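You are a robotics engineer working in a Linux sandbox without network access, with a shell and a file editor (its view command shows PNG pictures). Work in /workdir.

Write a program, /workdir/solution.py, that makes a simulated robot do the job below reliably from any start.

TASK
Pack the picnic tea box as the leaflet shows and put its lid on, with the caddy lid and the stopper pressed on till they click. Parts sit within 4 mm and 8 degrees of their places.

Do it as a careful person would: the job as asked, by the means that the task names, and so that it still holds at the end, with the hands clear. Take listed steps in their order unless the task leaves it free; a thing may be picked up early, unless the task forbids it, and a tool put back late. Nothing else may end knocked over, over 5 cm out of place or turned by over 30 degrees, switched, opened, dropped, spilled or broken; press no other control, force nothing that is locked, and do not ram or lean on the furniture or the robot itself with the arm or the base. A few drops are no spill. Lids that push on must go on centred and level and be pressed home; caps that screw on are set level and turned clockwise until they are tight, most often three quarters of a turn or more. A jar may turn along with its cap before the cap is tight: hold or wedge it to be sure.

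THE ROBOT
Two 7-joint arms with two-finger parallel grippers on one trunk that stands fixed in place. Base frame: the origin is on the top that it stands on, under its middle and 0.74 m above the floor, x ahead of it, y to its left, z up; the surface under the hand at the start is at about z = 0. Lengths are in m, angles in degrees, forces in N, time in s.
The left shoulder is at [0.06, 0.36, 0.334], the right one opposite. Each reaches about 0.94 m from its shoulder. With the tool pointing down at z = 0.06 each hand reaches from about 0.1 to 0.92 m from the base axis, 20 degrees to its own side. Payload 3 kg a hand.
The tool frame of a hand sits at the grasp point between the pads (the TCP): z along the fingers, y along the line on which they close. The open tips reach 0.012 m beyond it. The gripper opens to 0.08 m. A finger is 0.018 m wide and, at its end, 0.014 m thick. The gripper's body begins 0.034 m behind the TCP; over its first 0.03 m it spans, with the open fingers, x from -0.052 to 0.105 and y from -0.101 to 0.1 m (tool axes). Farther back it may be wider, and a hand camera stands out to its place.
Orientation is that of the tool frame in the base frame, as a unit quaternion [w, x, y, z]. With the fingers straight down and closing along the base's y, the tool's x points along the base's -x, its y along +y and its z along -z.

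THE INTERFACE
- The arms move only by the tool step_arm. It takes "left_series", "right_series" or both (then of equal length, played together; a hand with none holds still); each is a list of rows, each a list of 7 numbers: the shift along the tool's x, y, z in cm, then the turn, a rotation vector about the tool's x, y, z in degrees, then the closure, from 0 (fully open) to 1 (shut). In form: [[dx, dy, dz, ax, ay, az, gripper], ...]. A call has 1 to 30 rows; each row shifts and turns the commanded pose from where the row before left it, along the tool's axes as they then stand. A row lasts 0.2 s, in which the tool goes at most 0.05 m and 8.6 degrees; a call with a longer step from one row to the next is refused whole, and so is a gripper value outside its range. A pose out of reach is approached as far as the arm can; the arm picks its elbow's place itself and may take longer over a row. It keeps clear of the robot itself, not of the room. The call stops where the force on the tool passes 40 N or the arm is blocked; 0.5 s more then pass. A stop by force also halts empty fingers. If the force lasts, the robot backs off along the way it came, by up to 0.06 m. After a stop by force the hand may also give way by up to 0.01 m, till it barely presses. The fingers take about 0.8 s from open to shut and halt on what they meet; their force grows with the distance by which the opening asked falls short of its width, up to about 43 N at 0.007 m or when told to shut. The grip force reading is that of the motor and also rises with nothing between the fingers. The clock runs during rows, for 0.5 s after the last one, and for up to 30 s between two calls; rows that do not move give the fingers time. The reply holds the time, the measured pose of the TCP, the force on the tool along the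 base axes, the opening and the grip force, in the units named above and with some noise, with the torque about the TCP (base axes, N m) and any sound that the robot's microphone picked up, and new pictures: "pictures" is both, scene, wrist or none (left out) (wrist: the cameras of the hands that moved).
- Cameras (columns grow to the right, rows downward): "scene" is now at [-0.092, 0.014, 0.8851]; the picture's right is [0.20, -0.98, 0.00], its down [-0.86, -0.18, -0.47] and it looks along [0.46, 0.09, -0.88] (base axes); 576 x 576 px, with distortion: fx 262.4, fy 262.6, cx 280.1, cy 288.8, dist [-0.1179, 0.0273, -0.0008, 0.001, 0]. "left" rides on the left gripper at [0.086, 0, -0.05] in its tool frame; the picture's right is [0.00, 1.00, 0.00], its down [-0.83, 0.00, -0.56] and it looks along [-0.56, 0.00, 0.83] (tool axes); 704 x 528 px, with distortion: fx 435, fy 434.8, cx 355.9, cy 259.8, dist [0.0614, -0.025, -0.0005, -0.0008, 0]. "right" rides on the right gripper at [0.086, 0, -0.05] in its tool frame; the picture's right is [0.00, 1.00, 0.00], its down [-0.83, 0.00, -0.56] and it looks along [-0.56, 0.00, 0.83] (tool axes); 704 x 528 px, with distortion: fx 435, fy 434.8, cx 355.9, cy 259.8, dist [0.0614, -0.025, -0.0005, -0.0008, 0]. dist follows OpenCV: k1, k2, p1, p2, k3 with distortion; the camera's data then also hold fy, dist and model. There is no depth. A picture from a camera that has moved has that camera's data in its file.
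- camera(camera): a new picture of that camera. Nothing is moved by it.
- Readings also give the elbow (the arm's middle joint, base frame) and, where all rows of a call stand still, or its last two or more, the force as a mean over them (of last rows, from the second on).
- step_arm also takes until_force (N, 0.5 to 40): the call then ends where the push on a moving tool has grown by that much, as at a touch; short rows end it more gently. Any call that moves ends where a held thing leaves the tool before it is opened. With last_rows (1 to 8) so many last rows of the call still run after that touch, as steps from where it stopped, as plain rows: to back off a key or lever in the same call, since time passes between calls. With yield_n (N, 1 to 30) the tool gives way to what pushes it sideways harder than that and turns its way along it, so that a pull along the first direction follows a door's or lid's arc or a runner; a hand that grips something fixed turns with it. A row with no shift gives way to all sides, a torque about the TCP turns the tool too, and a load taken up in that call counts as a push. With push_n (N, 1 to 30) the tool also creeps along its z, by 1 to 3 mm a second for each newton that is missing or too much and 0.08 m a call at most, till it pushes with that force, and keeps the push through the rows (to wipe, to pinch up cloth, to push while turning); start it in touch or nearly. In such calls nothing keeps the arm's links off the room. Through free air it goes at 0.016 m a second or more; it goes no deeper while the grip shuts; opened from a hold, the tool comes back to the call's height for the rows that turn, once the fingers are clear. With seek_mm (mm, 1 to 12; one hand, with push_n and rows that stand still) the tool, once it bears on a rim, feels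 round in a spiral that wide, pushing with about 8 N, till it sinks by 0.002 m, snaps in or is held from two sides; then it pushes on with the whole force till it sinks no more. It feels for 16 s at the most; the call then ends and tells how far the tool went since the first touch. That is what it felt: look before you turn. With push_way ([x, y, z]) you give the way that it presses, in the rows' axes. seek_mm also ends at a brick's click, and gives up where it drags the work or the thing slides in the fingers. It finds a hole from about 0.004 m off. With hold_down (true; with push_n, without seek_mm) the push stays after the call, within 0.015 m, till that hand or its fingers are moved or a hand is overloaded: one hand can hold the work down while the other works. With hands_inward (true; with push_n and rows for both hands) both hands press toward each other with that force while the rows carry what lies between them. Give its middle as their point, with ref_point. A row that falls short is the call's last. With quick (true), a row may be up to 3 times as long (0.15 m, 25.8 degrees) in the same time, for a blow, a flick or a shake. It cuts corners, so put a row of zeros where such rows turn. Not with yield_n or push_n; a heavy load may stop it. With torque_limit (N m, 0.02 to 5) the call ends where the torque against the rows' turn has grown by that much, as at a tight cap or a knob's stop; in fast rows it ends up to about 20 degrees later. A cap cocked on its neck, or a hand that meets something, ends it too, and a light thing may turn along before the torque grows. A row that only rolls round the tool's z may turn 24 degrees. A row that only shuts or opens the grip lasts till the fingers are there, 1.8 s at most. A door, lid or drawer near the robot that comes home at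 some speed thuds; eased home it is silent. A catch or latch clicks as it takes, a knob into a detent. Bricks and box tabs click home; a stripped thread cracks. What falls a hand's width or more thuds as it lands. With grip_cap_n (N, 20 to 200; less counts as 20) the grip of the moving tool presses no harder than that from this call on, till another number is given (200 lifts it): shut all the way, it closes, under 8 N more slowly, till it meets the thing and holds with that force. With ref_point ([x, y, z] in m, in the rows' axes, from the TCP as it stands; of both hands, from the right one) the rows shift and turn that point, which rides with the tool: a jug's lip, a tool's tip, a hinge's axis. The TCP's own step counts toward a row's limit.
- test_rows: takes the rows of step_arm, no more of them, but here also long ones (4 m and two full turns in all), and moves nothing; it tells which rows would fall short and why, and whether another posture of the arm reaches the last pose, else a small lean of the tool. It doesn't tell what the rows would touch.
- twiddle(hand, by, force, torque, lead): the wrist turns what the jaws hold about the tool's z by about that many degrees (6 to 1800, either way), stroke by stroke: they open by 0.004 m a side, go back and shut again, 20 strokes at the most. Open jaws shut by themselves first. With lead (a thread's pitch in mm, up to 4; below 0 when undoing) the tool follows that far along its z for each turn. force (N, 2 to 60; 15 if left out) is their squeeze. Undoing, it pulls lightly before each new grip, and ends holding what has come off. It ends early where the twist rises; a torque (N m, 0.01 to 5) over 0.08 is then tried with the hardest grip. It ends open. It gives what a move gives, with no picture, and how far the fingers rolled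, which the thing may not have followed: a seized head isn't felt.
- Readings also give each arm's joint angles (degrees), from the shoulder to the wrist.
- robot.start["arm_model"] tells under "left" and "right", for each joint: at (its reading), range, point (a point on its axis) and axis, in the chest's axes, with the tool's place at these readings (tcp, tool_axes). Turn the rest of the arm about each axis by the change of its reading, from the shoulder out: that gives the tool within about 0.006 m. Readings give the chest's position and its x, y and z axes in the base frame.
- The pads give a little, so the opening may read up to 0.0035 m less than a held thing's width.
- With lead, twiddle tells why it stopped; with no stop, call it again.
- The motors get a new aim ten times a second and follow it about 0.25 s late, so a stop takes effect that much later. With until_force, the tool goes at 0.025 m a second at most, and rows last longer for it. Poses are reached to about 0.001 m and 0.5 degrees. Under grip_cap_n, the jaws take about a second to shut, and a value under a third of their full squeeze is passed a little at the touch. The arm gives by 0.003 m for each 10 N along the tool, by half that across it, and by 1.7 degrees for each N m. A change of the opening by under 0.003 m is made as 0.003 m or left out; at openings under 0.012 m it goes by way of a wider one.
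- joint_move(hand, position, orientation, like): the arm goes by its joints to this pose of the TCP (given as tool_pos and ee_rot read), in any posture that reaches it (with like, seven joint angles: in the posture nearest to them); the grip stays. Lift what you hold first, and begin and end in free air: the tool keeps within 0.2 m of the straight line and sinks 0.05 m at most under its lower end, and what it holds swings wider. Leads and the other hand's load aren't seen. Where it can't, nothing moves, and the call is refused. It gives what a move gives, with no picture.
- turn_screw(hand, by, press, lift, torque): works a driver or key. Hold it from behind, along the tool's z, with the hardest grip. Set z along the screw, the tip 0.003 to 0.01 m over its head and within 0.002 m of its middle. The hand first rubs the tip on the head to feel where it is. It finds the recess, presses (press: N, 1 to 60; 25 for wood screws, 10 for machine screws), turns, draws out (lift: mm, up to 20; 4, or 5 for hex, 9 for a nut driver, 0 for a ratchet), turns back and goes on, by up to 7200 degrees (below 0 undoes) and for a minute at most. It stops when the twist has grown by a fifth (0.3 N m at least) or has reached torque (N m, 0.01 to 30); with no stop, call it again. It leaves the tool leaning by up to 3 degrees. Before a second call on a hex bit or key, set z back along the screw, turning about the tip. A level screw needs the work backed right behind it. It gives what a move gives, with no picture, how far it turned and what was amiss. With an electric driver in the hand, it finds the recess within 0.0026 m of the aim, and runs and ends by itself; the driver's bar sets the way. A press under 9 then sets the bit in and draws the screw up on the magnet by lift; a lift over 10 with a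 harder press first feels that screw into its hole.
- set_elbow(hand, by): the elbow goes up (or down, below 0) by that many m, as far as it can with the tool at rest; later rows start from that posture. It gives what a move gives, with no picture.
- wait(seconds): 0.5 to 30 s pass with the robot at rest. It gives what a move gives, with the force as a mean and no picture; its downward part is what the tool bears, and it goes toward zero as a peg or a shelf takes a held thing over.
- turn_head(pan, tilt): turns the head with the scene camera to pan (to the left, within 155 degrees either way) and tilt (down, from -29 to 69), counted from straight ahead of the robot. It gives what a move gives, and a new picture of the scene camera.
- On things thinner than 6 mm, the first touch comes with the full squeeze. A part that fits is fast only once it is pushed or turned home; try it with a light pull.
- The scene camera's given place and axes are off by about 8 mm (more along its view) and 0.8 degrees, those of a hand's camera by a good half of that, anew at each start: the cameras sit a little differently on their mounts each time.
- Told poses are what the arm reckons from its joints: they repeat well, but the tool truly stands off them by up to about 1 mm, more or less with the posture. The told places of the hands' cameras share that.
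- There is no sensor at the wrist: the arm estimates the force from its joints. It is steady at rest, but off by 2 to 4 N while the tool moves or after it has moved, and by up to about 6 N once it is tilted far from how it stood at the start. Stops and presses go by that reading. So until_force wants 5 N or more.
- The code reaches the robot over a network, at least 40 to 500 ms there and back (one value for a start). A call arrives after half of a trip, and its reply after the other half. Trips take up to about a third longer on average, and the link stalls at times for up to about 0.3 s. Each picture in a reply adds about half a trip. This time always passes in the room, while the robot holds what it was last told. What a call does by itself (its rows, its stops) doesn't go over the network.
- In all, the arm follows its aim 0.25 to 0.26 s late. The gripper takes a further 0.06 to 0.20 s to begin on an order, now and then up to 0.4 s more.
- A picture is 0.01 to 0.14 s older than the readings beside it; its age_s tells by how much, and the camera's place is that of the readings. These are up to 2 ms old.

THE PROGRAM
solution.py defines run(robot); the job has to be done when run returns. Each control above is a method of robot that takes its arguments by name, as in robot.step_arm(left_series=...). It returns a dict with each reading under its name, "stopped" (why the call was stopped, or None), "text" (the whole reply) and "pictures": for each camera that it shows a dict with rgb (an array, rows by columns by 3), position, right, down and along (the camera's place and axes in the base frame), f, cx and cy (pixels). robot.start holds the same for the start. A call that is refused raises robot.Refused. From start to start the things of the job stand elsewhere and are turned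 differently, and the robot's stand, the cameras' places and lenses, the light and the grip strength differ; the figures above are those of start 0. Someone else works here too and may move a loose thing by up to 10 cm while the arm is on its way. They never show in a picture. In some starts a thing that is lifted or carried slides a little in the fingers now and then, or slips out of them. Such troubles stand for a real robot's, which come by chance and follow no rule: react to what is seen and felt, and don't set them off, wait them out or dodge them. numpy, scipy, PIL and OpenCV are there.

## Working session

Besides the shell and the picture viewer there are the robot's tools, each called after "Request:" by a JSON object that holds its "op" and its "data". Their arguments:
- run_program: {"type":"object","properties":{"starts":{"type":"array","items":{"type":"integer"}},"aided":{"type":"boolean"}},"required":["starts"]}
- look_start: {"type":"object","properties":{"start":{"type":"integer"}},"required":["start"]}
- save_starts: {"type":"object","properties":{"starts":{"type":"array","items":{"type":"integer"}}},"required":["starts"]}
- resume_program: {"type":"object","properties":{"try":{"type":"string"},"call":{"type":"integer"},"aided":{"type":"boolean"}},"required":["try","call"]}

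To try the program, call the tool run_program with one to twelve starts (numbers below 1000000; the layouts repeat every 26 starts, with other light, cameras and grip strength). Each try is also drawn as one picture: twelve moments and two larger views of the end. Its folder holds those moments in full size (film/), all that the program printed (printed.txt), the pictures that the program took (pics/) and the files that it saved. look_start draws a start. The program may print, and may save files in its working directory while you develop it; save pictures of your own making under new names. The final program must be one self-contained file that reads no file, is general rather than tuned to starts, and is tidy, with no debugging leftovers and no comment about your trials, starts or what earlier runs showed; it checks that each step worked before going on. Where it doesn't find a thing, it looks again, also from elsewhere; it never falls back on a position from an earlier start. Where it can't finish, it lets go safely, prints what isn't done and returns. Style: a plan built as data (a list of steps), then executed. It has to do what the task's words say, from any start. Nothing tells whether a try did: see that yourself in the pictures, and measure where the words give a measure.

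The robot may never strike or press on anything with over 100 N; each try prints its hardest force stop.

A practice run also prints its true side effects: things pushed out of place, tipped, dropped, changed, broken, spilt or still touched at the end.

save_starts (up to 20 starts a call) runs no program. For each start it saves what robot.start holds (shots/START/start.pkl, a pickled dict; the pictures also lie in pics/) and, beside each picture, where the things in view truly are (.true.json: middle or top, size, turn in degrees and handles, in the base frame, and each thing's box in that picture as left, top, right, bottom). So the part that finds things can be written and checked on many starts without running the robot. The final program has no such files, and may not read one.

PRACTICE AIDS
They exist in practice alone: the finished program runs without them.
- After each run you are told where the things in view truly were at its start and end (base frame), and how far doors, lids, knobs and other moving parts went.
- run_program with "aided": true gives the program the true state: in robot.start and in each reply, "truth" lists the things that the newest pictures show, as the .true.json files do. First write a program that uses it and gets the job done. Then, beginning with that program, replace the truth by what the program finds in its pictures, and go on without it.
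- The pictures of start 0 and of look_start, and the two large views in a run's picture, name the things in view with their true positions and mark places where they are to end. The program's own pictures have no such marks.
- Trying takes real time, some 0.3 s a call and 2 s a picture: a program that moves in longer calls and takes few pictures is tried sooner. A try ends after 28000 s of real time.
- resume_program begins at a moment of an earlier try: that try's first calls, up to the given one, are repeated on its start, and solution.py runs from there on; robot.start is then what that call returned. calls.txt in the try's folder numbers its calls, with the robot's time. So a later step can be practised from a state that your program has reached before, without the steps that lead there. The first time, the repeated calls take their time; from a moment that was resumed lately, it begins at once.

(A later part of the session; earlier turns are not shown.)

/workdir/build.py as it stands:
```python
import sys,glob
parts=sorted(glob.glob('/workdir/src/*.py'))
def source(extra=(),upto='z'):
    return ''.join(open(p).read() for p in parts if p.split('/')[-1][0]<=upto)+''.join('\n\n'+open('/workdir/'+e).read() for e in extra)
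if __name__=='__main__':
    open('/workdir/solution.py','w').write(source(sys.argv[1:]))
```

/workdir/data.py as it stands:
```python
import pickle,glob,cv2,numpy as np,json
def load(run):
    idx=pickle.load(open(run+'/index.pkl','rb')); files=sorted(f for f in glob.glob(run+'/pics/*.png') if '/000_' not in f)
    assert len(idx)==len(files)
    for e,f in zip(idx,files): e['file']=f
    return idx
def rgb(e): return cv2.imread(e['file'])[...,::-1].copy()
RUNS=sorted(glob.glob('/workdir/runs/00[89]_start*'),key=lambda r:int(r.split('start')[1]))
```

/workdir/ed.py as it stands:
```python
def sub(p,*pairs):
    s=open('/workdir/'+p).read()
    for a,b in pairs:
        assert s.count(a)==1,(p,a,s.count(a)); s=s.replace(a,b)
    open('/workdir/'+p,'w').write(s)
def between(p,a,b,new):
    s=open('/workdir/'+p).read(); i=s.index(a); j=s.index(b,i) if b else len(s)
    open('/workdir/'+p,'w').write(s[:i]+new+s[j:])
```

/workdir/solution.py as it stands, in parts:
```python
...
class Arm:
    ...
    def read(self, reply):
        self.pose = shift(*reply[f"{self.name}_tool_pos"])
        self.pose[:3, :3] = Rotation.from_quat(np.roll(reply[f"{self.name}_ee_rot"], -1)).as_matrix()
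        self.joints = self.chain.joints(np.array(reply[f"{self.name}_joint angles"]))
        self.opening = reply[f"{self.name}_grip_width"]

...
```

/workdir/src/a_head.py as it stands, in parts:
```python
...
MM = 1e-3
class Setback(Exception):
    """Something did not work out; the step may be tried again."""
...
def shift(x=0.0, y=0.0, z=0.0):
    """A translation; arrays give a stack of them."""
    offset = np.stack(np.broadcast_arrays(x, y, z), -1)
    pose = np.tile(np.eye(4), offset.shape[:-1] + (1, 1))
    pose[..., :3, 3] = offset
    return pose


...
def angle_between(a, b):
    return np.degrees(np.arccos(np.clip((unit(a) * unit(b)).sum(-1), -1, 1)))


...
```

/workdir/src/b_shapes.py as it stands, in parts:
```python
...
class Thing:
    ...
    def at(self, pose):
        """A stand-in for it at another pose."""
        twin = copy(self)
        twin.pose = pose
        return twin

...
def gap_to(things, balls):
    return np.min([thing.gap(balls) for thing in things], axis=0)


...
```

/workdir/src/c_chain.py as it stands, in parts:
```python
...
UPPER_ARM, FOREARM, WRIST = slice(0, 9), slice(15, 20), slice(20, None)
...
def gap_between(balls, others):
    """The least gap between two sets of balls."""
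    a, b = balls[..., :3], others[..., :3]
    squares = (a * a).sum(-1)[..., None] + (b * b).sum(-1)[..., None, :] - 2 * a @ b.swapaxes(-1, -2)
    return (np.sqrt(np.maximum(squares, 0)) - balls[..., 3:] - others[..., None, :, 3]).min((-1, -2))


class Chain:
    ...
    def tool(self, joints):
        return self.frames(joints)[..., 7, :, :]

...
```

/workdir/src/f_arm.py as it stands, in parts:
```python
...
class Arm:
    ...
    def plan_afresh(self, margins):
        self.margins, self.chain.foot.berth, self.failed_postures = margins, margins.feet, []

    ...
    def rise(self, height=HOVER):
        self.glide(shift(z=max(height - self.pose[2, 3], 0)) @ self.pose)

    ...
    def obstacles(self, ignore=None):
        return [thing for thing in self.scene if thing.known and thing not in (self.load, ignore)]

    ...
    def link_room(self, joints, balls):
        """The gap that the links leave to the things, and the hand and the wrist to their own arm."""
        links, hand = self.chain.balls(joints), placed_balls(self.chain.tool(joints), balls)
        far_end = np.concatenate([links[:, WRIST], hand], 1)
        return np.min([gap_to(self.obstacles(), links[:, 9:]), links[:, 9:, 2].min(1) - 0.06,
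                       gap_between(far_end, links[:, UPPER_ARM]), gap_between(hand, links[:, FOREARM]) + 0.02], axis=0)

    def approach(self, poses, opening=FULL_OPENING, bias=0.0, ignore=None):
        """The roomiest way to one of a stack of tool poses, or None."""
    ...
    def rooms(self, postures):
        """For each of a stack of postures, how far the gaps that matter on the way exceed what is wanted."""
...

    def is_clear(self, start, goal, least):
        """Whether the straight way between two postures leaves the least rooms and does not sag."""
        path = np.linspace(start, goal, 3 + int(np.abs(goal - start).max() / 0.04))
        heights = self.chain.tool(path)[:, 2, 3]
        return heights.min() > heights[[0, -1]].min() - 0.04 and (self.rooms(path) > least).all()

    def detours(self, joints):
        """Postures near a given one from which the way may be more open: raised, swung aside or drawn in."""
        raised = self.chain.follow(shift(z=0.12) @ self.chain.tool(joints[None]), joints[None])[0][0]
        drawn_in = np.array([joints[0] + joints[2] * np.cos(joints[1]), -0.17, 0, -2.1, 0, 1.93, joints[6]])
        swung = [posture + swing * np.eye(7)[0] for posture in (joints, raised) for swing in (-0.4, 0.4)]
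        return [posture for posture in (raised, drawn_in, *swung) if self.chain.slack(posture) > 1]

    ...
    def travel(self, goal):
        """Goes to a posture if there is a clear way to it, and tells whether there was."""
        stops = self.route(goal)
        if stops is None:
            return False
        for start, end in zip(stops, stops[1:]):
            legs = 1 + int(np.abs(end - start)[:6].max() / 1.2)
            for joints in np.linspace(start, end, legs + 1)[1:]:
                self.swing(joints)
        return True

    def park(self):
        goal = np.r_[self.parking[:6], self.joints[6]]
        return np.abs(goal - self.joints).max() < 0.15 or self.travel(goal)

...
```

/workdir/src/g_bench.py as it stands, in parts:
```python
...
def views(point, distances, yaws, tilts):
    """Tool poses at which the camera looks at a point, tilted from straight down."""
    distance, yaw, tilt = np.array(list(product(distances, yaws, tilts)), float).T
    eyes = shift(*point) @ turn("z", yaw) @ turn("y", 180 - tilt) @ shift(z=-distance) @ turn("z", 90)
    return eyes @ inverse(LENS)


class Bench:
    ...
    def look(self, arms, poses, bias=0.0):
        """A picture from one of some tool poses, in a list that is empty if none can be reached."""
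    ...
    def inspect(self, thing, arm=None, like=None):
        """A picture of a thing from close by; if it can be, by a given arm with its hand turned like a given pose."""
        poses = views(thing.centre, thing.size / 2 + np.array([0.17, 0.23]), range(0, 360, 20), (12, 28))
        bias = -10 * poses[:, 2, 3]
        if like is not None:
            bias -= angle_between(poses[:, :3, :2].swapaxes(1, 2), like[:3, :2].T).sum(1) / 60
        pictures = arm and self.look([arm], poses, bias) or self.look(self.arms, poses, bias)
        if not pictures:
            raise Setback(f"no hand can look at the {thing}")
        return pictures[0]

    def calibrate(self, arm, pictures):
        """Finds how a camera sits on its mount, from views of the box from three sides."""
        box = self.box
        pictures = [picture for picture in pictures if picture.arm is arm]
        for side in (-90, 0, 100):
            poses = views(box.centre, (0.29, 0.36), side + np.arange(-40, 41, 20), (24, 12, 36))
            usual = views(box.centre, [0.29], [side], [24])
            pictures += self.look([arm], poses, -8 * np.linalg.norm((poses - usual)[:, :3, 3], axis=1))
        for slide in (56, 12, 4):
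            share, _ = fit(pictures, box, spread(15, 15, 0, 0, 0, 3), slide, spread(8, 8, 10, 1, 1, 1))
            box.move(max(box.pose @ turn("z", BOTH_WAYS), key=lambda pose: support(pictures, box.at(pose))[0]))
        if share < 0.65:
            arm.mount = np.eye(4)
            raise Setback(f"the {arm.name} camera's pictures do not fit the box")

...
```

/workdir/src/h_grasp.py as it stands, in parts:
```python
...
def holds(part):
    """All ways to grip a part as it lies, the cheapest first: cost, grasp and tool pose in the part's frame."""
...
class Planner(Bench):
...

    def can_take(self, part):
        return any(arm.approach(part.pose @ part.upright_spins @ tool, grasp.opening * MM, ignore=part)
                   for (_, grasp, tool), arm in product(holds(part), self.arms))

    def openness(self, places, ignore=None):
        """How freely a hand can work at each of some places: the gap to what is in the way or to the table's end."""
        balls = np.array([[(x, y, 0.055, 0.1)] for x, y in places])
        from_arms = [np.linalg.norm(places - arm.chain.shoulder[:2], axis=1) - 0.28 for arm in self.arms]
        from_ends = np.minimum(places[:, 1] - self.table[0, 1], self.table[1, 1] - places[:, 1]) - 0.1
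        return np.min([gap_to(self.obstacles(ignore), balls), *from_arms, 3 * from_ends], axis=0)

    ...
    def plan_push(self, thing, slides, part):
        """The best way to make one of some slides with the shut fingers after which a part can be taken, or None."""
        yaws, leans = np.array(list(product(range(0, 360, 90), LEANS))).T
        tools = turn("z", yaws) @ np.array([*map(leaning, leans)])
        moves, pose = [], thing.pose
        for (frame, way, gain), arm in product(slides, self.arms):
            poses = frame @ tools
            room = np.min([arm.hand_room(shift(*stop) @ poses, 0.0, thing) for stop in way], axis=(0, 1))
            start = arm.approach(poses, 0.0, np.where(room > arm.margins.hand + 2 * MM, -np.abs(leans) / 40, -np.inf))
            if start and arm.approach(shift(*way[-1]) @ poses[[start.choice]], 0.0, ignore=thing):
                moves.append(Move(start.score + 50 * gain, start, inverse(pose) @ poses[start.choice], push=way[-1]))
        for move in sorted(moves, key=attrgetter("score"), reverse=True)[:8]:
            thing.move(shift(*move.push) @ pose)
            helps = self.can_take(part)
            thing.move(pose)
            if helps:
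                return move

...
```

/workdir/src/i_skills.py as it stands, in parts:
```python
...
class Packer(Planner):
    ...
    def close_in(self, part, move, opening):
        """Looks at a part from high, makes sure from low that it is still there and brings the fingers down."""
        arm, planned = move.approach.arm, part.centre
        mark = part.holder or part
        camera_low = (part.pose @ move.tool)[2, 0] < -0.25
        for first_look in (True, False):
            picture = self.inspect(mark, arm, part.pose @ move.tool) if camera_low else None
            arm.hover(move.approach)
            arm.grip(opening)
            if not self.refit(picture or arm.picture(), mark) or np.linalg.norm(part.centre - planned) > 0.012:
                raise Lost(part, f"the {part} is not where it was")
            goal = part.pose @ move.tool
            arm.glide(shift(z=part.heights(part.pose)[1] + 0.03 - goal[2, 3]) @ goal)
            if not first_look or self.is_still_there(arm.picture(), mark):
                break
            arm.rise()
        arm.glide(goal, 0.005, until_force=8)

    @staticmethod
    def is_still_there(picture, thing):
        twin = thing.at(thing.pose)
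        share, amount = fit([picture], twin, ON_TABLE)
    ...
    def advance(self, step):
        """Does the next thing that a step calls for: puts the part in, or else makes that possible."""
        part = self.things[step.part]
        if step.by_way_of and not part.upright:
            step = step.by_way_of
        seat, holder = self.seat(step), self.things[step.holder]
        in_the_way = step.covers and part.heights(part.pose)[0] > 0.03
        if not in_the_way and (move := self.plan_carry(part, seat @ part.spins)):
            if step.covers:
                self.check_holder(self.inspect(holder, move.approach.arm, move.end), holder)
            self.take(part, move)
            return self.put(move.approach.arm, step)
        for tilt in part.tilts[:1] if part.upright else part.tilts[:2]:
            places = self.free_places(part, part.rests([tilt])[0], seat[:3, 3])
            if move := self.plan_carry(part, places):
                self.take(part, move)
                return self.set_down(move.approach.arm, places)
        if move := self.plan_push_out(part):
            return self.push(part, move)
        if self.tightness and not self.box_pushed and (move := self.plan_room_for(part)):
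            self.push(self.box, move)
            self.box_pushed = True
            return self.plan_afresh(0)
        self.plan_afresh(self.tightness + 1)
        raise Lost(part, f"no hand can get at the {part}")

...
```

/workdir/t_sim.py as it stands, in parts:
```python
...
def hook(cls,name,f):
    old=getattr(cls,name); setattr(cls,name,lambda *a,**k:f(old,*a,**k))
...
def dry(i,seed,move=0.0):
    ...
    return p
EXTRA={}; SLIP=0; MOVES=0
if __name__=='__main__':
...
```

```bash
cd /workdir; export OMP_NUM_THREADS=1; (python t_sim.py 8 0 > tmp/o1.txt 2>&1 &) ; python t_sim.py 11 16 > tmp/o2.txt 2>&1; sleep 20; cat tmp/o1.txt tmp/o2.txt; cat lay.py | head -40; cat fake.py
```

```text
 8:0 FAIL |bol r2 |cay l10 |cad r0 |tue r0 ref |whk r0 <right no way> r0 <right no way> r0 <right no way> r0 <right no way> r10 <right no way> r0 <right no way> r0 <right no way> r0 <right no way> r0 <right no way> r0 <right no way> r0 <right no way> r0 <right no way> r0 <right no way> r0 <right no way> r0 <right no way> [51 moves, 43s]
 0:0 ok |bol r2 |cay l0 |cad r0 |tue r0 |whk r0 |flk l30 <no hand can look at flask> l30 <no hand can look at flask> l30 <no hand can look at flask> l30 <no hand can look at flask> l38 <no hand can look at flask> l10 ref |str r45 down r24 r10 |try l0 |sce PUSH scoop case l10 [-3.  1.] r0 |lid l38 [113 moves, 98s]
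11:0 FAIL |bol l2 |cay l0 |cad r0 |tue l0 |whk r24 |flk r0 |str r24 r20 |try r0 |sce r52 ref BLOCK joint <right hand fell short> BLOCK joint <right hand fell short> BLOCK joint <right hand fell short> BLOCK joint <right hand fell short> BLOCK joint <right hand fell short> BLOCK joint <right hand fell short> BLOCK joint <right hand fell short> BLOCK joint <right hand fell short> BLOCK joint <right hand fell short> BLOCK joint <right hand fell short> BLOCK joint <right hand fell short> BLOCK joint <right hand fell short> BLOCK joint <right hand fell short> BLOCK joint <right hand fell short> BLOCK joint <right hand fell short> BLOCK joint BLOCK joint [89 moves, 41s]
16:0 ok |bol r2 |cay l10 |cad r0 |tue r0 |whk l20 <no hand can look at whisk> l20 <no hand can look at whisk> l24 <no hand can look at whisk> l24 <no hand can look at whisk> l20 <no hand can look at whisk> l10 |flk l0 down r0 down r0 down r0 down r0 down r10 |str l24 r10 |try r0 |sce r10 |lid l45 [128 moves, 94s]
import json,numpy as np,glob,pickle
names=['picnic tea box','picnic tea bowl','red tea caddy','red caddy lid','brown whisk tube','picnic whisk','blue sweet flask','straw stopper','inner tea tray','tea scoop case','tea box lid','tea box leaflet']
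print('   '+''.join(f'{n.split()[-1]+n[0]:>12}' for n in names))
for i in range(26):
    T={}
    for f in glob.glob(f'shots/{i}/pics/*.true.json'):
        for t in json.load(open(f))['things']: T[t['name']]=t
    s=f'{i:2d} '
    for n in names:
        if n not in T: s+=' '*12; continue
        c=np.array(T[n]['centre'][:2])
        rl=np.linalg.norm(c-[0.06,0.36]); rr=np.linalg.norm(c-[0.06,-0.36])
        ok=(0.29<rl<0.8)+2*(0.29<rr<0.8)
        s+=f'  {rl*100:3.0f}/{rr*100:3.0f} {"!LRB"[ok]} ' if 'leaf' not in n else f' {c} {T[n]["yaw"]}'
    st=pickle.load(open(f'shots/{i}/start.pkl','rb'))
    print(s, [ (T[n]['tilt']) for n in T if T[n]['tilt']], set(T)-set(names), T['picnic tea box']['foot_top_z'])
for i in range(26):
    st=pickle.load(open(f'shots/{i}/start.pkl','rb'))
    print(i,st['left_tool_pos'],st['left_joint angles'],st['right_tool_pos'],st['right_joint angles'],st['head pan, tilt'],st['pictures']['right']['f'],st['pictures']['left']['f'])
import pickle,json,glob,numpy as np,sys,os
from scipy.spatial.transform import Rotation
class Fake:
    class Refused(Exception): pass
    def __init__(s,i,G):
        s.start=pickle.load(open(f'/workdir/shots/{i}/start.pkl','rb')); s.G=G
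        T={}
        for f in glob.glob(f'/workdir/shots/{i}/pics/*.true.json'):
            for t in json.load(open(f))['things']: T[t['name']]=t
        s.start['truth']=list(T.values()); s.st=dict(s.start); s.n=0
        s.ch={h:G['Chain'](s.start['arm_model'][h],s.start['chest position']) for h in ('left','right')}
    def set(s,h,q):
        T=s.ch[h].tool(q); s.st[h+'_joint angles']=s.ch[h].readings(q); s.st[h+'_tool_pos']=T[:3,3]; s.st[h+'_ee_rot']=np.roll(Rotation.from_matrix(T[:3,:3]).as_quat(),1)
        return dict(s.st)
    def joint_move(s,hand,position,orientation,like): s.n+=1; return s.set(hand,s.ch[hand].joints(np.array(like)))
    def wait(s,seconds): return dict(s.st)
    def camera(s,camera): return dict(s.st)
    def step_arm(s,**k): return dict(s.st)
if __name__=='__main__':
    os.chdir('/workdir/tmp'); G={}; exec(open('/workdir/solution.py').read(),G)
    for i in map(int,sys.argv[1:]):
        r=Fake(i,G); G['run'](r); print(i,r.n); print(open('log.txt').read())
```

```bash
cd /workdir; export OMP_NUM_THREADS=1; cat > t_tmp.py <<'E'
from t_sim import *
import t_sim
def route(old,arm,goal):
    r=old(arm,goal)
    if r is None and not W.get('shown'):
        W['shown']=1
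        print('NO ROUTE',arm.name,np.degrees(arm.joints).round(),'->',np.degrees(goal).round(),'other',np.degrees(arm.other.joints).round(), arm.pose[:3,3])
        stops=np.array([arm.joints, goal, *arm.detours(arm.joints), *arm.detours(goal)])
        print((arm.rooms(stops)*1000).round())
        for k in range(1,len(stops)):
            path=np.linspace(stops[0],stops[k],20); print(k,(arm.rooms(path).min(0)*1000).round(), arm.chain.tool(path)[:,2,3].min())
    return r
hook(Arm,'route',route)
def swing(old,arm,j):
    n=len(OUT); q=arm.joints
    try: old(arm,j)
    finally:
        if 'ref' in OUT[n:]: print('REF',arm.name,np.degrees(q).round(),'->',np.degrees(j).round(),'got',np.degrees(arm.joints).round(),'other',np.degrees(arm.other.joints).round(),(arm.rooms(np.linspace(q,j,10)).min(0)*1000).round())
hook(Arm,'swing',swing)
dry(int(sys.argv[1]),0)
E
(python t_tmp.py 8 > tmp/o1.txt 2>&1 &) ; python t_tmp.py 11 > tmp/o2.txt 2>&1; sleep 5; cut -c1-260 tmp/o1.txt tmp/o2.txt
```

```text
REF right [ -95.  -41.   35. -145.   33.   81.    0.] -> [-106.  -72.   70. -169.   67.   52.    0.] got [ -85.  -43.   48. -172.   57.   81.   14.] other [ 152.  -10.    0. -120.    0.  110.   75.] [ -5.  -6. 250.  93.]
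11:0 FAIL |bol l2 |cay l0 |cad r0 |tue l0 |whk r24 |flk r0 |str r24 r20 |try r0 |sce r52 ref BLOCK joint <right hand fell short> BLOCK joint <right hand fell short> BLOCK joint <right hand fell short> BLOCK joint <right hand fell short> BLOCK joint <right hand
```

```bash
cd /workdir; sleep 5; cut -c1-260 tmp/o1.txt; python - <<'E'
import pickle,numpy as np
st=pickle.load(open('/workdir/shots/0/start.pkl','rb'))
print(st['arm_model']['right']['range'], st['arm_model']['left']['range'])
E
grep -h "REFUSED" runs/015_start*/log.txt | cut -c1-330 | awk '{$1="";print}' | cut -c1-250 | sort | uniq -c | sort -rn | head -8
```

```text
REF right [  44.   15.   -0. -120.    0.  135.    0.] -> [  72.   25.    0. -104.    0.  129. -179.] got [  40.   30.   36. -104.  -21.  127. -165.] other [ 152.  -10.    0. -120.    0.  110.  160.] [ 13.  25. -23.  40.]
NO ROUTE right [   4.   47.   70. -119.  -58.  146. -173.] -> [  64.   -7.    0. -149.    0.  142. -162.] other [ 152.  -10.    0. -120.    0.  110.  160.] [0.24 0.24 0.2 ]
[[  25.   25.   18.   92.]
 [  25.   25.  116.   93.]
 [  25.   25.    4.  212.]
 [  25.   25.  176.  288.]
 [  25.   25.  237.   92.]
 [ -30.  -11. -115.   92.]
 [  25.   25.  223.  212.]
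 [  25.  -25. -125.  212.]
 [  25.   25.  114.  213.]
 [  25.   25.   84.  288.]
 [  25.   25.  259.   93.]
 [  -1.  -37.   21.   93.]
 [  25.   25.  265.  213.]
 [  -1.  -37.   15.  213.]]
1 [-22.  25.  12.  -4.] 0.10360063368152547
2 [25. 25.  4. 92.] 0.2000000000000004
3 [25. 25. 18. 41.] 0.1499133574762789
4 [25. 25. 18. 92.] 0.2000000000000004
5 [ -47.  -11. -119.   92.] 0.2000000000000004
6 [25. 25. 18. 92.] 0.2000000000000004
7 [   5.  -25. -127.   92.] 0.2000000000000004
8 [ 7. 25. 18. 28.] 0.13676881522240486
9 [25. 25. 18. 41.] 0.1499133574762789
10 [-25.  25.  18.  -4.] 0.10360063368152547
11 [-18. -37. -33.  -4.] 0.10360063368152547
12 [ 8. 25. 18. 28.] 0.13676881522240486
13 [ -5. -37. -21.  28.] 0.13676881522240486
 8:0 FAIL |bol r2 |cay l10 |cad r0 |tue r0 ref |whk r0 <right no way> r0 <right no way> r0 <right no way> r0 <right no way> r10 <right no way> r0 <right no way> r0 <right no way> r0 <right no way> r0 <right no way> r0 <right no way> r0 <right no way> r0 <right
[[-164.0, 164.0], [-99.0, 99.0], [-164.0, 164.0], [6.0, 174.0], [-164.0, 164.0], [-33.0, 179.0], [-209.0, 119.0]] [[-164.0, 164.0], [-99.0, 99.0], [-164.0, 164.0], [6.0, 174.0], [-164.0, 164.0], [-33.0, 179.0], [-209.0, 119.0]]
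      4  joint_move REFUSED it found no way there; nothing moved [-228.9 -772.4 398.6] [-125. -10. 0. 120. 0. 70. 91.6]
      3  joint_move REFUSED it found no way there; nothing moved [-228.8 -772.3 398.7] [-125. -10. 0. 120. 0. 70. 14.8]
      2  joint_move REFUSED it found no way there; nothing moved [ 295.9 -404.9 200. ] [ 72.9 63.7 -0. 37.4 -0. 78.9 -47.1]
      2  joint_move REFUSED it found no way there; nothing moved [ 271.7 -380.7 320. ] [ 74.1 49. -0. 46.1 0. 84.9 -75.9]
      2  joint_move REFUSED it found no way there; nothing moved [ 260.8 -366.7 320. ] [ 74.3 40.2 -0. 61.6 1.1 76.5 -120.9]
      1  joint_move REFUSED it found no way there; nothing moved [ 289.5 -388.7 200. ] [ 90.4 58.9 -35. 54. 32.7 74.6 1.1]
      1  joint_move REFUSED it found no way there; nothing moved [ 273.9 -412.2 200. ] [ 86.6 67.2 -35. 37.2 34.3 81.3 5.8]
      1  joint_move REFUSED it found no way there; nothing moved [ 271.7 -411.4 200. ] [ 74.7 63.2 -0. 38.3 -0. 78.5 -135.3]
```

```bash
cd /workdir; export OMP_NUM_THREADS=1; mkdir -p bak/v16; cp src/*.py bak/v16/; cat > e1.py <<'E'
from ed import *
sub('src/f_arm.py',
('''        return np.min([gap_to(self.obstacles(), links[:, 9:]), links[:, 9:, 2].min(1) - 0.06,
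                       gap_between(far_end, links[:, UPPER_ARM]), gap_between(hand, links[:, FOREARM]) + 0.02], axis=0)
''','''        return np.min([gap_to(self.obstacles(), links[:, 9:]), links[:, 9:, 2].min(1) - 0.06,
                       gap_between(far_end, links[:, UPPER_ARM]) - 0.015,
                       gap_between(hand, links[:, FOREARM]) + 0.02], axis=0)
'''),
('''    def is_clear(self, start, goal, least):
        """Whether the straight way between two postures leaves the least rooms and does not sag."""
        path = np.linspace(start, goal, 3 + int(np.abs(goal - start).max() / 0.04))
        heights = self.chain.tool(path)[:, 2, 3]
        return heights.min() > heights[[0, -1]].min() - 0.04 and (self.rooms(path) > least).all()
''','''    def is_clear(self, start, goal, least):
        """Whether the straight way between two postures leaves the least rooms."""
        return (self.rooms(np.linspace(start, goal, 3 + int(np.abs(goal - start).max() / 0.04))) > least).all()
'''),
('''            legs = 1 + int(np.abs(end - start)[:6].max() / 1.2)
''','''            heights = self.chain.tool(np.linspace(start, end, 9))[:, 2, 3]
            sag = heights[[0, -1]].min() - heights.min()
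            legs = 1 + int(max(np.abs(end - start)[:6].max() / 1.2, sag / 0.03))
'''))
between('src/g_bench.py','        poses = views(thing.centre, thing.size','    def calibrate','''        for distances, tilts in ([0.17, 0.23], (12, 28)), ([0.23, 0.32], (0, 42, 54)):
            poses = views(thing.centre, thing.size / 2 + np.array(distances), range(0, 360, 20), tilts)
            bias = -10 * poses[:, 2, 3]
            if like is not None:
                bias -= angle_between(poses[:, :3, :2].swapaxes(1, 2), like[:3, :2].T).sum(1) / 60
            if pictures := arm and self.look([arm], poses, bias) or self.look(self.arms, poses, bias):
                return pictures[0]
        raise Setback(f"no hand can look at the {thing}")

''')
between('src/h_grasp.py','    def can_take','    def openness','''    def can_hold(self, part, pose):
        """Whether some hand could have hold of a part at a pose."""
        twin = part.at(pose)
        return any(arm.approach(pose @ twin.upright_spins @ tool, grasp.opening * MM, ignore=part)
                   for (_, grasp, tool), arm in product(holds(twin), self.arms))

''')
sub('src/h_grasp.py',('helps = self.can_take(part)','helps = self.can_hold(part, part.pose)'))
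sub('src/i_skills.py',
('''        for tilt in part.tilts[:1] if part.upright''','''        if not self.can_hold(part, seat):
            self.plan_afresh(self.tightness + 1)
            raise Setback(f"no hand can get at the place of the {part}")
        for tilt in part.tilts[:1] if part.upright'''),
('''                arm.rise()
            if arm.load:
''','''                try:
                    arm.rise()
                except Setback:
                    arm.park()
            if arm.load:
'''))
sub('t_sim.py',("EXTRA={}","EXTRA={24:{'stand':shift(0.36,-0.30)},25:{'stand':shift(0.36,-0.42)}}"))
E
python e1.py; cat > simall <<'E'
#!/bin/bash
# simall 'opts' layouts...
o=$1; shift; export OMP_NUM_THREADS=1; cd /workdir
printf "%s\n" "$@" | xargs -P2 -I{} python t_sim.py $o {} 2>&1 | sed -e 's/BLOCK joint <right hand fell short> BLOCK joint <right hand fell short>//g' | sort -n
E
chmod +x simall; time ./simall "" 8 11 0 16 14 18 20 22 24 25
```

```text
 0:0 ok |bol r2 |cay l0 |cad r0 |tue r0 |whk r0 |flk l30 down r0 |str r45 down r24 r10 |try l0 |sce PUSH scoop case l10 [-3.  1.] r0 |lid l38 [118 moves, 78s]
 8:0 ok |bol r2 |cay l10 |cad r0 |tue r0 ref |whk r0 ref |flk r10 |str r24 r10 |try l10 |sce PUSH scoop case r10 [3. 0.] r0 |lid l30 [104 moves, 57s]
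11:0 ok |bol l2 |cay l0 |cad r0 |tue l0 |whk r24 |flk r0 |str r24 r20 |try r0 |sce PUSH scoop case r38 [10. -1.] l0 <left no way> l0 <left no way> r0 |lid r10 [100 moves, 67s]
14:0 ok |bol l2 |cay r10 |cad <unreach caddy lid> PUSH box l0 [1. 3.] <unreach caddy lid> l10 ref |tue r0 |whk r0 |flk r45 down l10 |str r30 down r0 down r30 r0 |try r0 |sce r0 |lid r0 [134 moves, 112s]
16:0 ok |bol r2 |cay l10 |cad r0 |tue r0 |whk l20 |flk <unreach place of flask> r10 |str l24 r10 |try r0 |sce r10 |lid l45 [117 moves, 70s]
18:0 ok |bol r2 |cay r0 |cad r10 ref |tue l20 down l0 |whk l20 |flk l0 |str r0 down r24 l0 |try l0 |sce r0 |lid r0 [101 moves, 68s]
20:0 ok |bol l10 |cay r0 |cad r52 down r0 |tue l0 |whk l0 |flk l0 |str r24 r10 |try l0 |sce l0 |lid r10 [99 moves, 47s]
22:0 ok |bol r2 |cay r0 |cad r52 down r0 |tue r0 |whk r0 |flk r0 |str l10 down r24 r0 |try l0 |sce l0 |lid l30 [88 moves, 56s]
24:0 ok |bol r2 |cay l0 |cad l0 |tue l0 |whk l0 |flk l20 down l0 |str l24 l0 |try l0 |sce r0 |lid l30 [89 moves, 56s]
25:0 ok |bol l2 |cay l0 |cad r20 |tue r0 |whk r0 |flk l10 |str r24 r10 |try l0 |sce l0 |lid l52 [92 moves, 47s]
real	5m59.738s
user	10m30.871s
sys	0m7.266s
```

```bash
cd /workdir; export OMP_NUM_THREADS=1; python build.py dev_truth.py dev_log.py; python -c "
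G={}; exec(open('/workdir/solution.py').read().replace(\"open('log.txt','w')\",\"open('/tmp/log.txt','w')\"),G); print('ok')"; cp src/*.py bak/v16/; nohup ./simall "MOVES=3 SLIP=0.12" $(for i in $(seq 0 25); do echo $i:1; done) > tmp/stress1.txt 2>&1 &
```

```text
ok
```

Request:
{"op": "run_program", "data": {"starts": [1,2,8,11,14,15,19,21,23,24,25,26], "aided": true}}

```text
start 1: the program ran to its end; ended at 900 s after 357 calls; force stops 0; side effects: none; picture: runs/017_start1/film.png
truly, at the start (base frame, m): picnic tea box middle [0.365, -0.058, 0.046], turned -95.0 degrees; picnic tea bowl middle [0.197, -0.183, 0.029], turned -77.0 degrees; red tea caddy middle [0.29, -0.611, 0.022], turned 149.0 degrees; brown whisk tube middle [0.344, -0.345, 0.029], turned 96.0 degrees; picnic whisk middle [0.485, -0.031, 0.037], turned 177.0 degrees; blue sweet flask middle [0.34, -0.266, 0.028], turned 137.0 degrees; inner tea tray middle [0.417, 0.194, 0.019], turned 35.0 degrees; tea scoop case middle [0.513, -0.441, 0.008], turned -77.0 degrees; tea box lid middle [0.13, 0.177, 0.017], turned 24.0 degrees; red caddy lid middle [0.356, -0.431, 0.009], turned -2.0 degrees; straw stopper middle [0.526, -0.227, 0.009], turned -41.0 degrees; tea box leaflet middle [0.678, -0.177, 0.133], turned -92.0 degrees
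truly, at the end (base frame, m): picnic tea box middle [0.362, -0.058, 0.046], turned -97.0 degrees; inner tea tray middle [0.361, -0.057, 0.105], turned 84.0 degrees; tea box lid middle [0.361, -0.057, 0.135], turned -96.0 degrees
the caddy slipped out of the fingers

start 2: the program ran to its end; ended at 965 s after 444 calls; force stops 0; side effects: none; picture: runs/017_start2/film.png
truly, at the start (base frame, m): picnic tea box middle [0.349, 0.092, 0.046], turned -89.0 degrees; picnic tea bowl middle [0.08, 0.14, 0.029], turned 176.0 degrees; red tea caddy middle [0.474, -0.209, 0.022], turned 102.0 degrees; brown whisk tube middle [0.219, 0.151, 0.029], turned 123.0 degrees; picnic whisk middle [0.525, -0.124, 0.037], turned 94.0 degrees; blue sweet flask middle [0.225, -0.061, 0.028], turned 171.0 degrees; inner tea tray middle [0.595, 0.483, 0.019], turned 26.0 degrees; tea scoop case middle [0.386, -0.119, 0.008], turned 108.0 degrees; tea box lid middle [0.261, 0.388, 0.017], turned -8.0 degrees; red caddy lid middle [0.336, -0.318, 0.009], turned 10.0 degrees; straw stopper middle [0.496, 0.086, 0.009], turned -156.0 degrees; tea box leaflet middle [0.638, 0.122, 0.133], turned -91.0 degrees
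truly, at the end (base frame, m): picnic tea box middle [0.346, 0.092, 0.046], turned -90.0 degrees; inner tea tray middle [0.346, 0.093, 0.105], turned -89.0 degrees; tea box lid middle [0.346, 0.093, 0.135], turned -89.0 degrees
the left hand fell short
the stopper slipped out of the fingers

start 8: the program ran to its end; ended at 810 s after 359 calls; force stops 0; side effects: none; picture: runs/017_start8/film.png
truly, at the start (base frame, m): picnic tea box middle [0.283, 0.209, 0.046], turned 101.0 degrees; picnic tea bowl middle [0.351, -0.054, 0.029], turned 108.0 degrees; red tea caddy middle [0.23, -0.303, 0.022], turned -132.0 degrees; brown whisk tube middle [0.489, 0.034, 0.029], turned -76.0 degrees; picnic whisk middle [0.251, 0.029, 0.037], turned 121.0 degrees; blue sweet flask middle [0.244, -0.127, 0.028], turned -167.0 degrees; inner tea tray middle [0.5, 0.5, 0.019], turned -60.0 degrees; tea scoop case middle [0.432, 0.277, 0.008], turned -82.0 degrees; tea box lid middle [0.255, 0.47, 0.017], turned -111.0 degrees; red caddy lid middle [0.475, -0.126, 0.009], turned -157.0 degrees; straw stopper middle [0.344, -0.327, 0.009], turned -59.0 degrees; tea box leaflet middle [0.654, 0.125, 0.133], turned -91.0 degrees
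truly, at the end (base frame, m): picnic tea box middle [0.283, 0.209, 0.046], turned 101.0 degrees; inner tea tray middle [0.283, 0.209, 0.105], turned -79.0 degrees; tea box lid middle [0.282, 0.21, 0.135], turned 101.0 degrees

start 11: the program ran to its end; ended at 782 s after 354 calls; force stops 0; side effects: none; picture: runs/017_start11/film.png
truly, at the start (base frame, m): picnic tea box middle [0.361, -0.127, 0.046], turned -105.0 degrees; picnic tea bowl middle [0.195, -0.166, 0.029], turned 91.0 degrees; red tea caddy middle [0.371, -0.347, 0.022], turned -144.0 degrees; brown whisk tube middle [0.501, 0.018, 0.029], turned -17.0 degrees; blue sweet flask middle [0.364, -0.619, 0.028], turned -154.0 degrees; inner tea tray middle [0.521, 0.217, 0.019], turned 96.0 degrees; tea scoop case middle [0.268, -0.343, 0.008], turned 85.0 degrees; tea box lid middle [0.21, 0.174, 0.017], turned -148.0 degrees; red caddy lid middle [0.532, -0.467, 0.009], turned 158.0 degrees; straw stopper middle [0.284, -0.538, 0.009], turned -143.0 degrees; tea box leaflet middle [0.689, -0.15, 0.133], turned -90.0 degrees
truly, at the end (base frame, m): picnic tea box middle [0.359, -0.127, 0.046], turned -105.0 degrees; picnic tea bowl middle [0.37, -0.09, 0.036], turned -149.0 degrees; red tea caddy middle [0.371, -0.089, 0.044], turned -69.0 degrees; brown whisk tube middle [0.374, -0.19, 0.036], turned -1.0 degrees; blue sweet flask middle [0.317, -0.175, 0.035], turned -35.0 degrees; inner tea tray middle [0.36, -0.128, 0.105], turned 75.0 degrees; tea scoop case middle [0.36, -0.128, 0.103], turned 75.0 degrees; tea box lid middle [0.36, -0.127, 0.135], turned -105.0 degrees; red caddy lid middle [0.371, -0.089, 0.066], turned -141.0 degrees; straw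 stopper middle [0.317, -0.175, 0.067], turned 28.0 degrees
the left arm found no clear way
the left arm found no clear way

start 14: the program ran to its end; ended at 900 s after 384 calls; force stops 0; side effects: none; picture: runs/017_start14/film.png
truly, at the start (base frame, m): picnic tea box middle [0.347, -0.191, 0.046], turned -9.0 degrees; picnic tea bowl middle [0.373, -0.413, 0.029], turned -176.0 degrees; red tea caddy middle [0.538, -0.374, 0.022], turned -101.0 degrees; brown whisk tube middle [0.189, -0.65, 0.029], turned 130.0 degrees; picnic whisk middle [0.424, -0.541, 0.037], turned -159.0 degrees; blue sweet flask middle [0.101, -0.504, 0.028], turned -131.0 degrees; inner tea tray middle [0.514, 0.137, 0.019], turned -66.0 degrees; tea scoop case middle [0.579, -0.563, 0.008], turned 108.0 degrees; tea box lid middle [0.236, 0.074, 0.017], turned -120.0 degrees; red caddy lid middle [0.187, -0.289, 0.009], turned -19.0 degrees; straw stopper middle [0.242, -0.524, 0.009], turned 108.0 degrees; tea box leaflet middle [0.689, -0.25, 0.133], turned -90.0 degrees
truly, at the end (base frame, m): picnic tea box middle [0.351, -0.158, 0.046], turned -8.0 degrees; picnic tea bowl middle [0.313, -0.153, 0.036], turned 111.0 degrees; red tea caddy middle [0.313, -0.153, 0.044], turned -65.0 degrees; brown whisk tube middle [0.411, -0.135, 0.036], turned 62.0 degrees; picnic whisk middle [0.411, -0.136, 0.048], turned -63.0 degrees; blue sweet flask middle [0.404, -0.193, 0.035], turned -48.0 degrees; inner tea tray middle [0.514, 0.137, 0.019], turned -66.0 degrees; tea scoop case middle [0.579, -0.563, 0.008], turned 108.0 degrees; tea box lid middle [0.236, 0.074, 0.017], turned -120.0 degrees; red caddy lid middle [0.313, -0.153, 0.066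], turned 19.0 degrees; straw stopper middle [0.501, -0.381, 0.008], turned 90.0 degrees
the bowl is not where it was
no hand can get at the caddy lid
no hand can get at the caddy lid
the right arm found no clear way
the right arm found no clear way
the right arm found no clear way
the right arm found no clear way
the right arm found no clear way
the right arm found no clear way
the right arm found no clear way
the right arm found no clear way
the right arm found no clear way
the right arm found no clear way
the right arm found no clear way
the right arm found no clear way
the right arm found no clear way
not done: putting the stopper in its place
not done: putting the tray in its place
not done: putting the scoop case in its place
not done: putting the lid in its place

start 15: the program ran to its end; ended at 851 s after 406 calls; force stops 0; side effects: none; picture: runs/017_start15/film.png
truly, at the start (base frame, m): picnic tea box middle [0.344, -0.123, 0.046], turned 80.0 degrees; picnic tea bowl middle [0.141, -0.083, 0.029], turned -68.0 degrees; red tea caddy middle [0.49, -0.354, 0.022], turned -126.0 degrees; brown whisk tube middle [0.28, -0.396, 0.029], turned 146.0 degrees; picnic whisk middle [0.287, -0.316, 0.037], turned -85.0 degrees; blue sweet flask middle [0.507, -0.196, 0.028], turned -34.0 degrees; inner tea tray middle [0.504, 0.184, 0.019], turned 156.0 degrees; tea scoop case middle [0.54, -0.489, 0.008], turned -163.0 degrees; tea box lid middle [0.238, 0.254, 0.017], turned 127.0 degrees; red caddy lid middle [0.406, -0.394, 0.009], turned 33.0 degrees; straw stopper middle [0.504, -0.278, 0.009], turned -2.0 degrees; tea box leaflet middle [0.661, -0.155, 0.133], turned -90.0 degrees
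truly, at the end (base frame, m): picnic tea box middle [0.346, -0.123, 0.046], turned 80.0 degrees; inner tea tray middle [0.346, -0.123, 0.105], turned -100.0 degrees; tea box lid middle [0.346, -0.123, 0.135], turned 80.0 degrees; straw stopper middle [0.384, -0.07, 0.067], turned 50.0 degrees
the caddy lid is not where it was

start 19: the program ran to its end; ended at 696 s after 342 calls; force stops 0; side effects: none; picture: runs/017_start19/film.png
truly, at the start (base frame, m): picnic tea box middle [0.401, -0.104, 0.046], turned -1.0 degrees; picnic tea bowl middle [0.248, -0.413, 0.029], turned -133.0 degrees; red tea caddy middle [0.455, -0.243, 0.022], turned -57.0 degrees; brown whisk tube middle [0.345, -0.268, 0.029], turned 78.0 degrees; picnic whisk middle [0.418, -0.612, 0.037], turned 42.0 degrees; inner tea tray middle [0.52, 0.273, 0.019], turned -67.0 degrees; tea scoop case middle [0.486, -0.448, 0.008], turned -31.0 degrees; tea box lid middle [0.269, 0.197, 0.017], turned -173.0 degrees; red caddy lid middle [0.156, -0.129, 0.009], turned -105.0 degrees; straw stopper middle [0.481, -0.546, 0.009], turned 147.0 degrees; tea box leaflet middle [0.689, -0.15, 0.133], turned -90.0 degrees
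truly, at the end (base frame, m): picnic tea box middle [0.4, -0.103, 0.046], turned -3.0 degrees; picnic tea bowl middle [0.36, -0.099, 0.036], turned 177.0 degrees; red tea caddy middle [0.362, -0.099, 0.044], turned -56.0 degrees; brown whisk tube middle [0.46, -0.075, 0.036], turned 48.0 degrees; inner tea tray middle [0.401, -0.102, 0.105], turned 178.0 degrees; tea box lid middle [0.401, -0.102, 0.135], turned 178.0 degrees; red caddy lid middle [0.362, -0.099, 0.066], turned -78.0 degrees

start 21: the program ran to its end; ended at 979 s after 460 calls; force stops 0; side effects: none; picture: runs/017_start21/film.png
truly, at the start (base frame, m): picnic tea box middle [0.342, -0.189, 0.046], turned -86.0 degrees; picnic tea bowl middle [0.233, -0.436, 0.029], turned 118.0 degrees; brown whisk tube middle [0.157, -0.23, 0.029], turned 6.0 degrees; picnic whisk middle [0.503, -0.163, 0.037], turned -106.0 degrees; blue sweet flask middle [0.253, -0.557, 0.028], turned -14.0 degrees; inner tea tray middle [0.558, 0.129, 0.019], turned 82.0 degrees; tea scoop case middle [0.569, -0.552, 0.008], turned 168.0 degrees; tea box lid middle [0.183, 0.079, 0.017], turned -99.0 degrees; red caddy lid middle [0.379, -0.666, 0.009], turned 51.0 degrees; straw stopper middle [0.447, -0.542, 0.009], turned 49.0 degrees; tea box leaflet middle [0.65, -0.242, 0.133], turned -90.0 degrees
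truly, at the end (base frame, m): picnic tea box middle [0.34, -0.188, 0.046], turned -87.0 degrees; inner tea tray middle [0.34, -0.189, 0.105], turned 93.0 degrees; tea scoop case middle [0.34, -0.189, 0.103], turned 93.0 degrees; tea box lid middle [0.34, -0.189, 0.135], turned -88.0 degrees
the flask is not where it was

start 23: the program ran to its end; ended at 1602 s after 548 calls; force stops 0; side effects: none; picture: runs/017_start23/film.png
truly, at the start (base frame, m): picnic tea box middle [0.436, -0.175, 0.046], turned 103.0 degrees; picnic tea bowl middle [0.346, -0.382, 0.029], turned -79.0 degrees; red tea caddy middle [0.388, -0.493, 0.022], turned 60.0 degrees; brown whisk tube middle [0.38, -0.003, 0.029], turned 80.0 degrees; picnic whisk middle [0.314, -0.611, 0.037], turned 50.0 degrees; inner tea tray middle [0.446, 0.189, 0.019], turned -14.0 degrees; tea scoop case middle [0.457, -0.416, 0.008], turned 100.0 degrees; tea box lid middle [0.191, 0.01, 0.017], turned -22.0 degrees; tea box leaflet middle [0.658, -0.357, 0.133], turned -93.0 degrees
truly, at the end (base frame, m): picnic tea box middle [0.436, -0.174, 0.046], turned 103.0 degrees; picnic tea bowl middle [0.445, -0.212, 0.036], turned -81.0 degrees; red tea caddy middle [0.445, -0.212, 0.044], turned 103.0 degrees; brown whisk tube middle [0.394, -0.125, 0.036], turned 33.0 degrees; picnic whisk middle [0.394, -0.125, 0.048], turned 178.0 degrees; inner tea tray middle [0.446, 0.189, 0.019], turned -14.0 degrees; tea scoop case middle [0.457, -0.416, 0.008], turned 100.0 degrees; tea box lid middle [0.191, 0.01, 0.017], turned -22.0 degrees; red caddy lid middle [0.445, -0.212, 0.066], turned 1.0 degrees
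no hand can get at the flask
no hand can get at the flask
no hand can get at the flask
no hand can get at the flask
the flask is nowhere to be seen
no hand can get at the flask
no hand can get at the flask
no hand can get at the flask
no hand can get at the flask
no hand can get at the flask
the flask is nowhere to be seen
no hand can get at the flask
the flask is not where it was
no hand can get at the flask
the flask is not where it was
not done: putting the flask in its place
not done: putting the stopper in its place
not done: putting the tray in its place
not done: putting the scoop case in its place
not done: putting the lid in its place

start 24: the program ran to its end; ended at 768 s after 360 calls; force stops 0; side effects: none; picture: runs/017_start24/film.png
truly, at the start (base frame, m): picnic tea box middle [0.387, 0.159, 0.046], turned 13.0 degrees; picnic tea bowl middle [0.166, 0.114, 0.029], turned 107.0 degrees; red tea caddy middle [0.267, -0.353, 0.022], turned 65.0 degrees; brown whisk tube middle [0.486, -0.129, 0.029], turned -135.0 degrees; picnic whisk middle [0.29, -0.241, 0.037], turned -34.0 degrees; blue sweet flask middle [0.152, -0.208, 0.028], turned 178.0 degrees; inner tea tray middle [0.554, 0.438, 0.019], turned 92.0 degrees; tea scoop case middle [0.508, -0.286, 0.008], turned -11.0 degrees; tea box lid middle [0.287, 0.449, 0.017], turned 88.0 degrees; red caddy lid middle [0.196, -0.06, 0.009], turned 144.0 degrees; straw stopper middle [0.386, -0.105, 0.009], turned 173.0 degrees; tea box leaflet middle [0.687, 0.031, 0.133], turned -90.0 degrees
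truly, at the end (base frame, m): picnic tea box middle [0.387, 0.156, 0.046], turned 12.0 degrees; inner tea tray middle [0.386, 0.156, 0.105], turned -168.0 degrees; tea box lid middle [0.385, 0.157, 0.135], turned 12.0 degrees

start 25: the program ran to its end; ended at 682 s after 333 calls; force stops 0; side effects: none; picture: runs/017_start25/film.png
truly, at the start (base frame, m): picnic tea box middle [0.467, 0.013, 0.046], turned 79.0 degrees; picnic tea bowl middle [0.13, -0.157, 0.029], turned 170.0 degrees; red tea caddy middle [0.192, -0.005, 0.022], turned 106.0 degrees; brown whisk tube middle [0.291, 0.149, 0.029], turned 177.0 degrees; picnic whisk middle [0.268, 0.002, 0.037], turned -107.0 degrees; blue sweet flask middle [0.251, -0.344, 0.028], turned 79.0 degrees; inner tea tray middle [0.542, 0.357, 0.019], turned -81.0 degrees; tea scoop case middle [0.355, -0.145, 0.008], turned 13.0 degrees; tea box lid middle [0.224, 0.3, 0.017], turned 86.0 degrees; red caddy lid middle [0.293, -0.464, 0.009], turned 39.0 degrees; straw stopper middle [0.384, -0.3, 0.009], turned 13.0 degrees; tea box leaflet middle [0.667, -0.066, 0.133], turned -90.0 degrees
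truly, at the end (base frame, m): picnic tea box middle [0.467, 0.013, 0.046], turned 79.0 degrees; inner tea tray middle [0.466, 0.013, 0.105], turned 79.0 degrees; tea box lid middle [0.466, 0.012, 0.135], turned 79.0 degrees

start 26: the program ran to its end; ended at 958 s after 450 calls; force stops 0; side effects: none; picture: runs/017_start26/film.png
truly, at the start (base frame, m): picnic tea box middle [0.32, 0.133, 0.046], turned 106.0 degrees; picnic tea bowl middle [0.306, -0.082, 0.029], turned 32.0 degrees; red tea caddy middle [0.179, -0.15, 0.022], turned 147.0 degrees; brown whisk tube middle [0.427, -0.174, 0.029], turned 147.0 degrees; picnic whisk middle [0.198, -0.02, 0.037], turned 169.0 degrees; blue sweet flask middle [0.166, -0.241, 0.028], turned -4.0 degrees; inner tea tray middle [0.558, 0.387, 0.019], turned 8.0 degrees; tea scoop case middle [0.497, -0.035, 0.008], turned 80.0 degrees; tea box lid middle [0.248, 0.423, 0.017], turned 60.0 degrees; red caddy lid middle [0.546, -0.277, 0.009], turned -68.0 degrees; straw stopper middle [0.238, -0.358, 0.009], turned -152.0 degrees; tea box leaflet middle [0.65, 0.059, 0.133], turned -90.0 degrees
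truly, at the end (base frame, m): picnic tea box middle [0.322, 0.131, 0.046], turned 105.0 degrees; inner tea tray middle [0.321, 0.13, 0.105], turned -75.0 degrees; tea box lid middle [0.32, 0.13, 0.135], turned -75.0 degrees
the flask slipped out of the fingers
```

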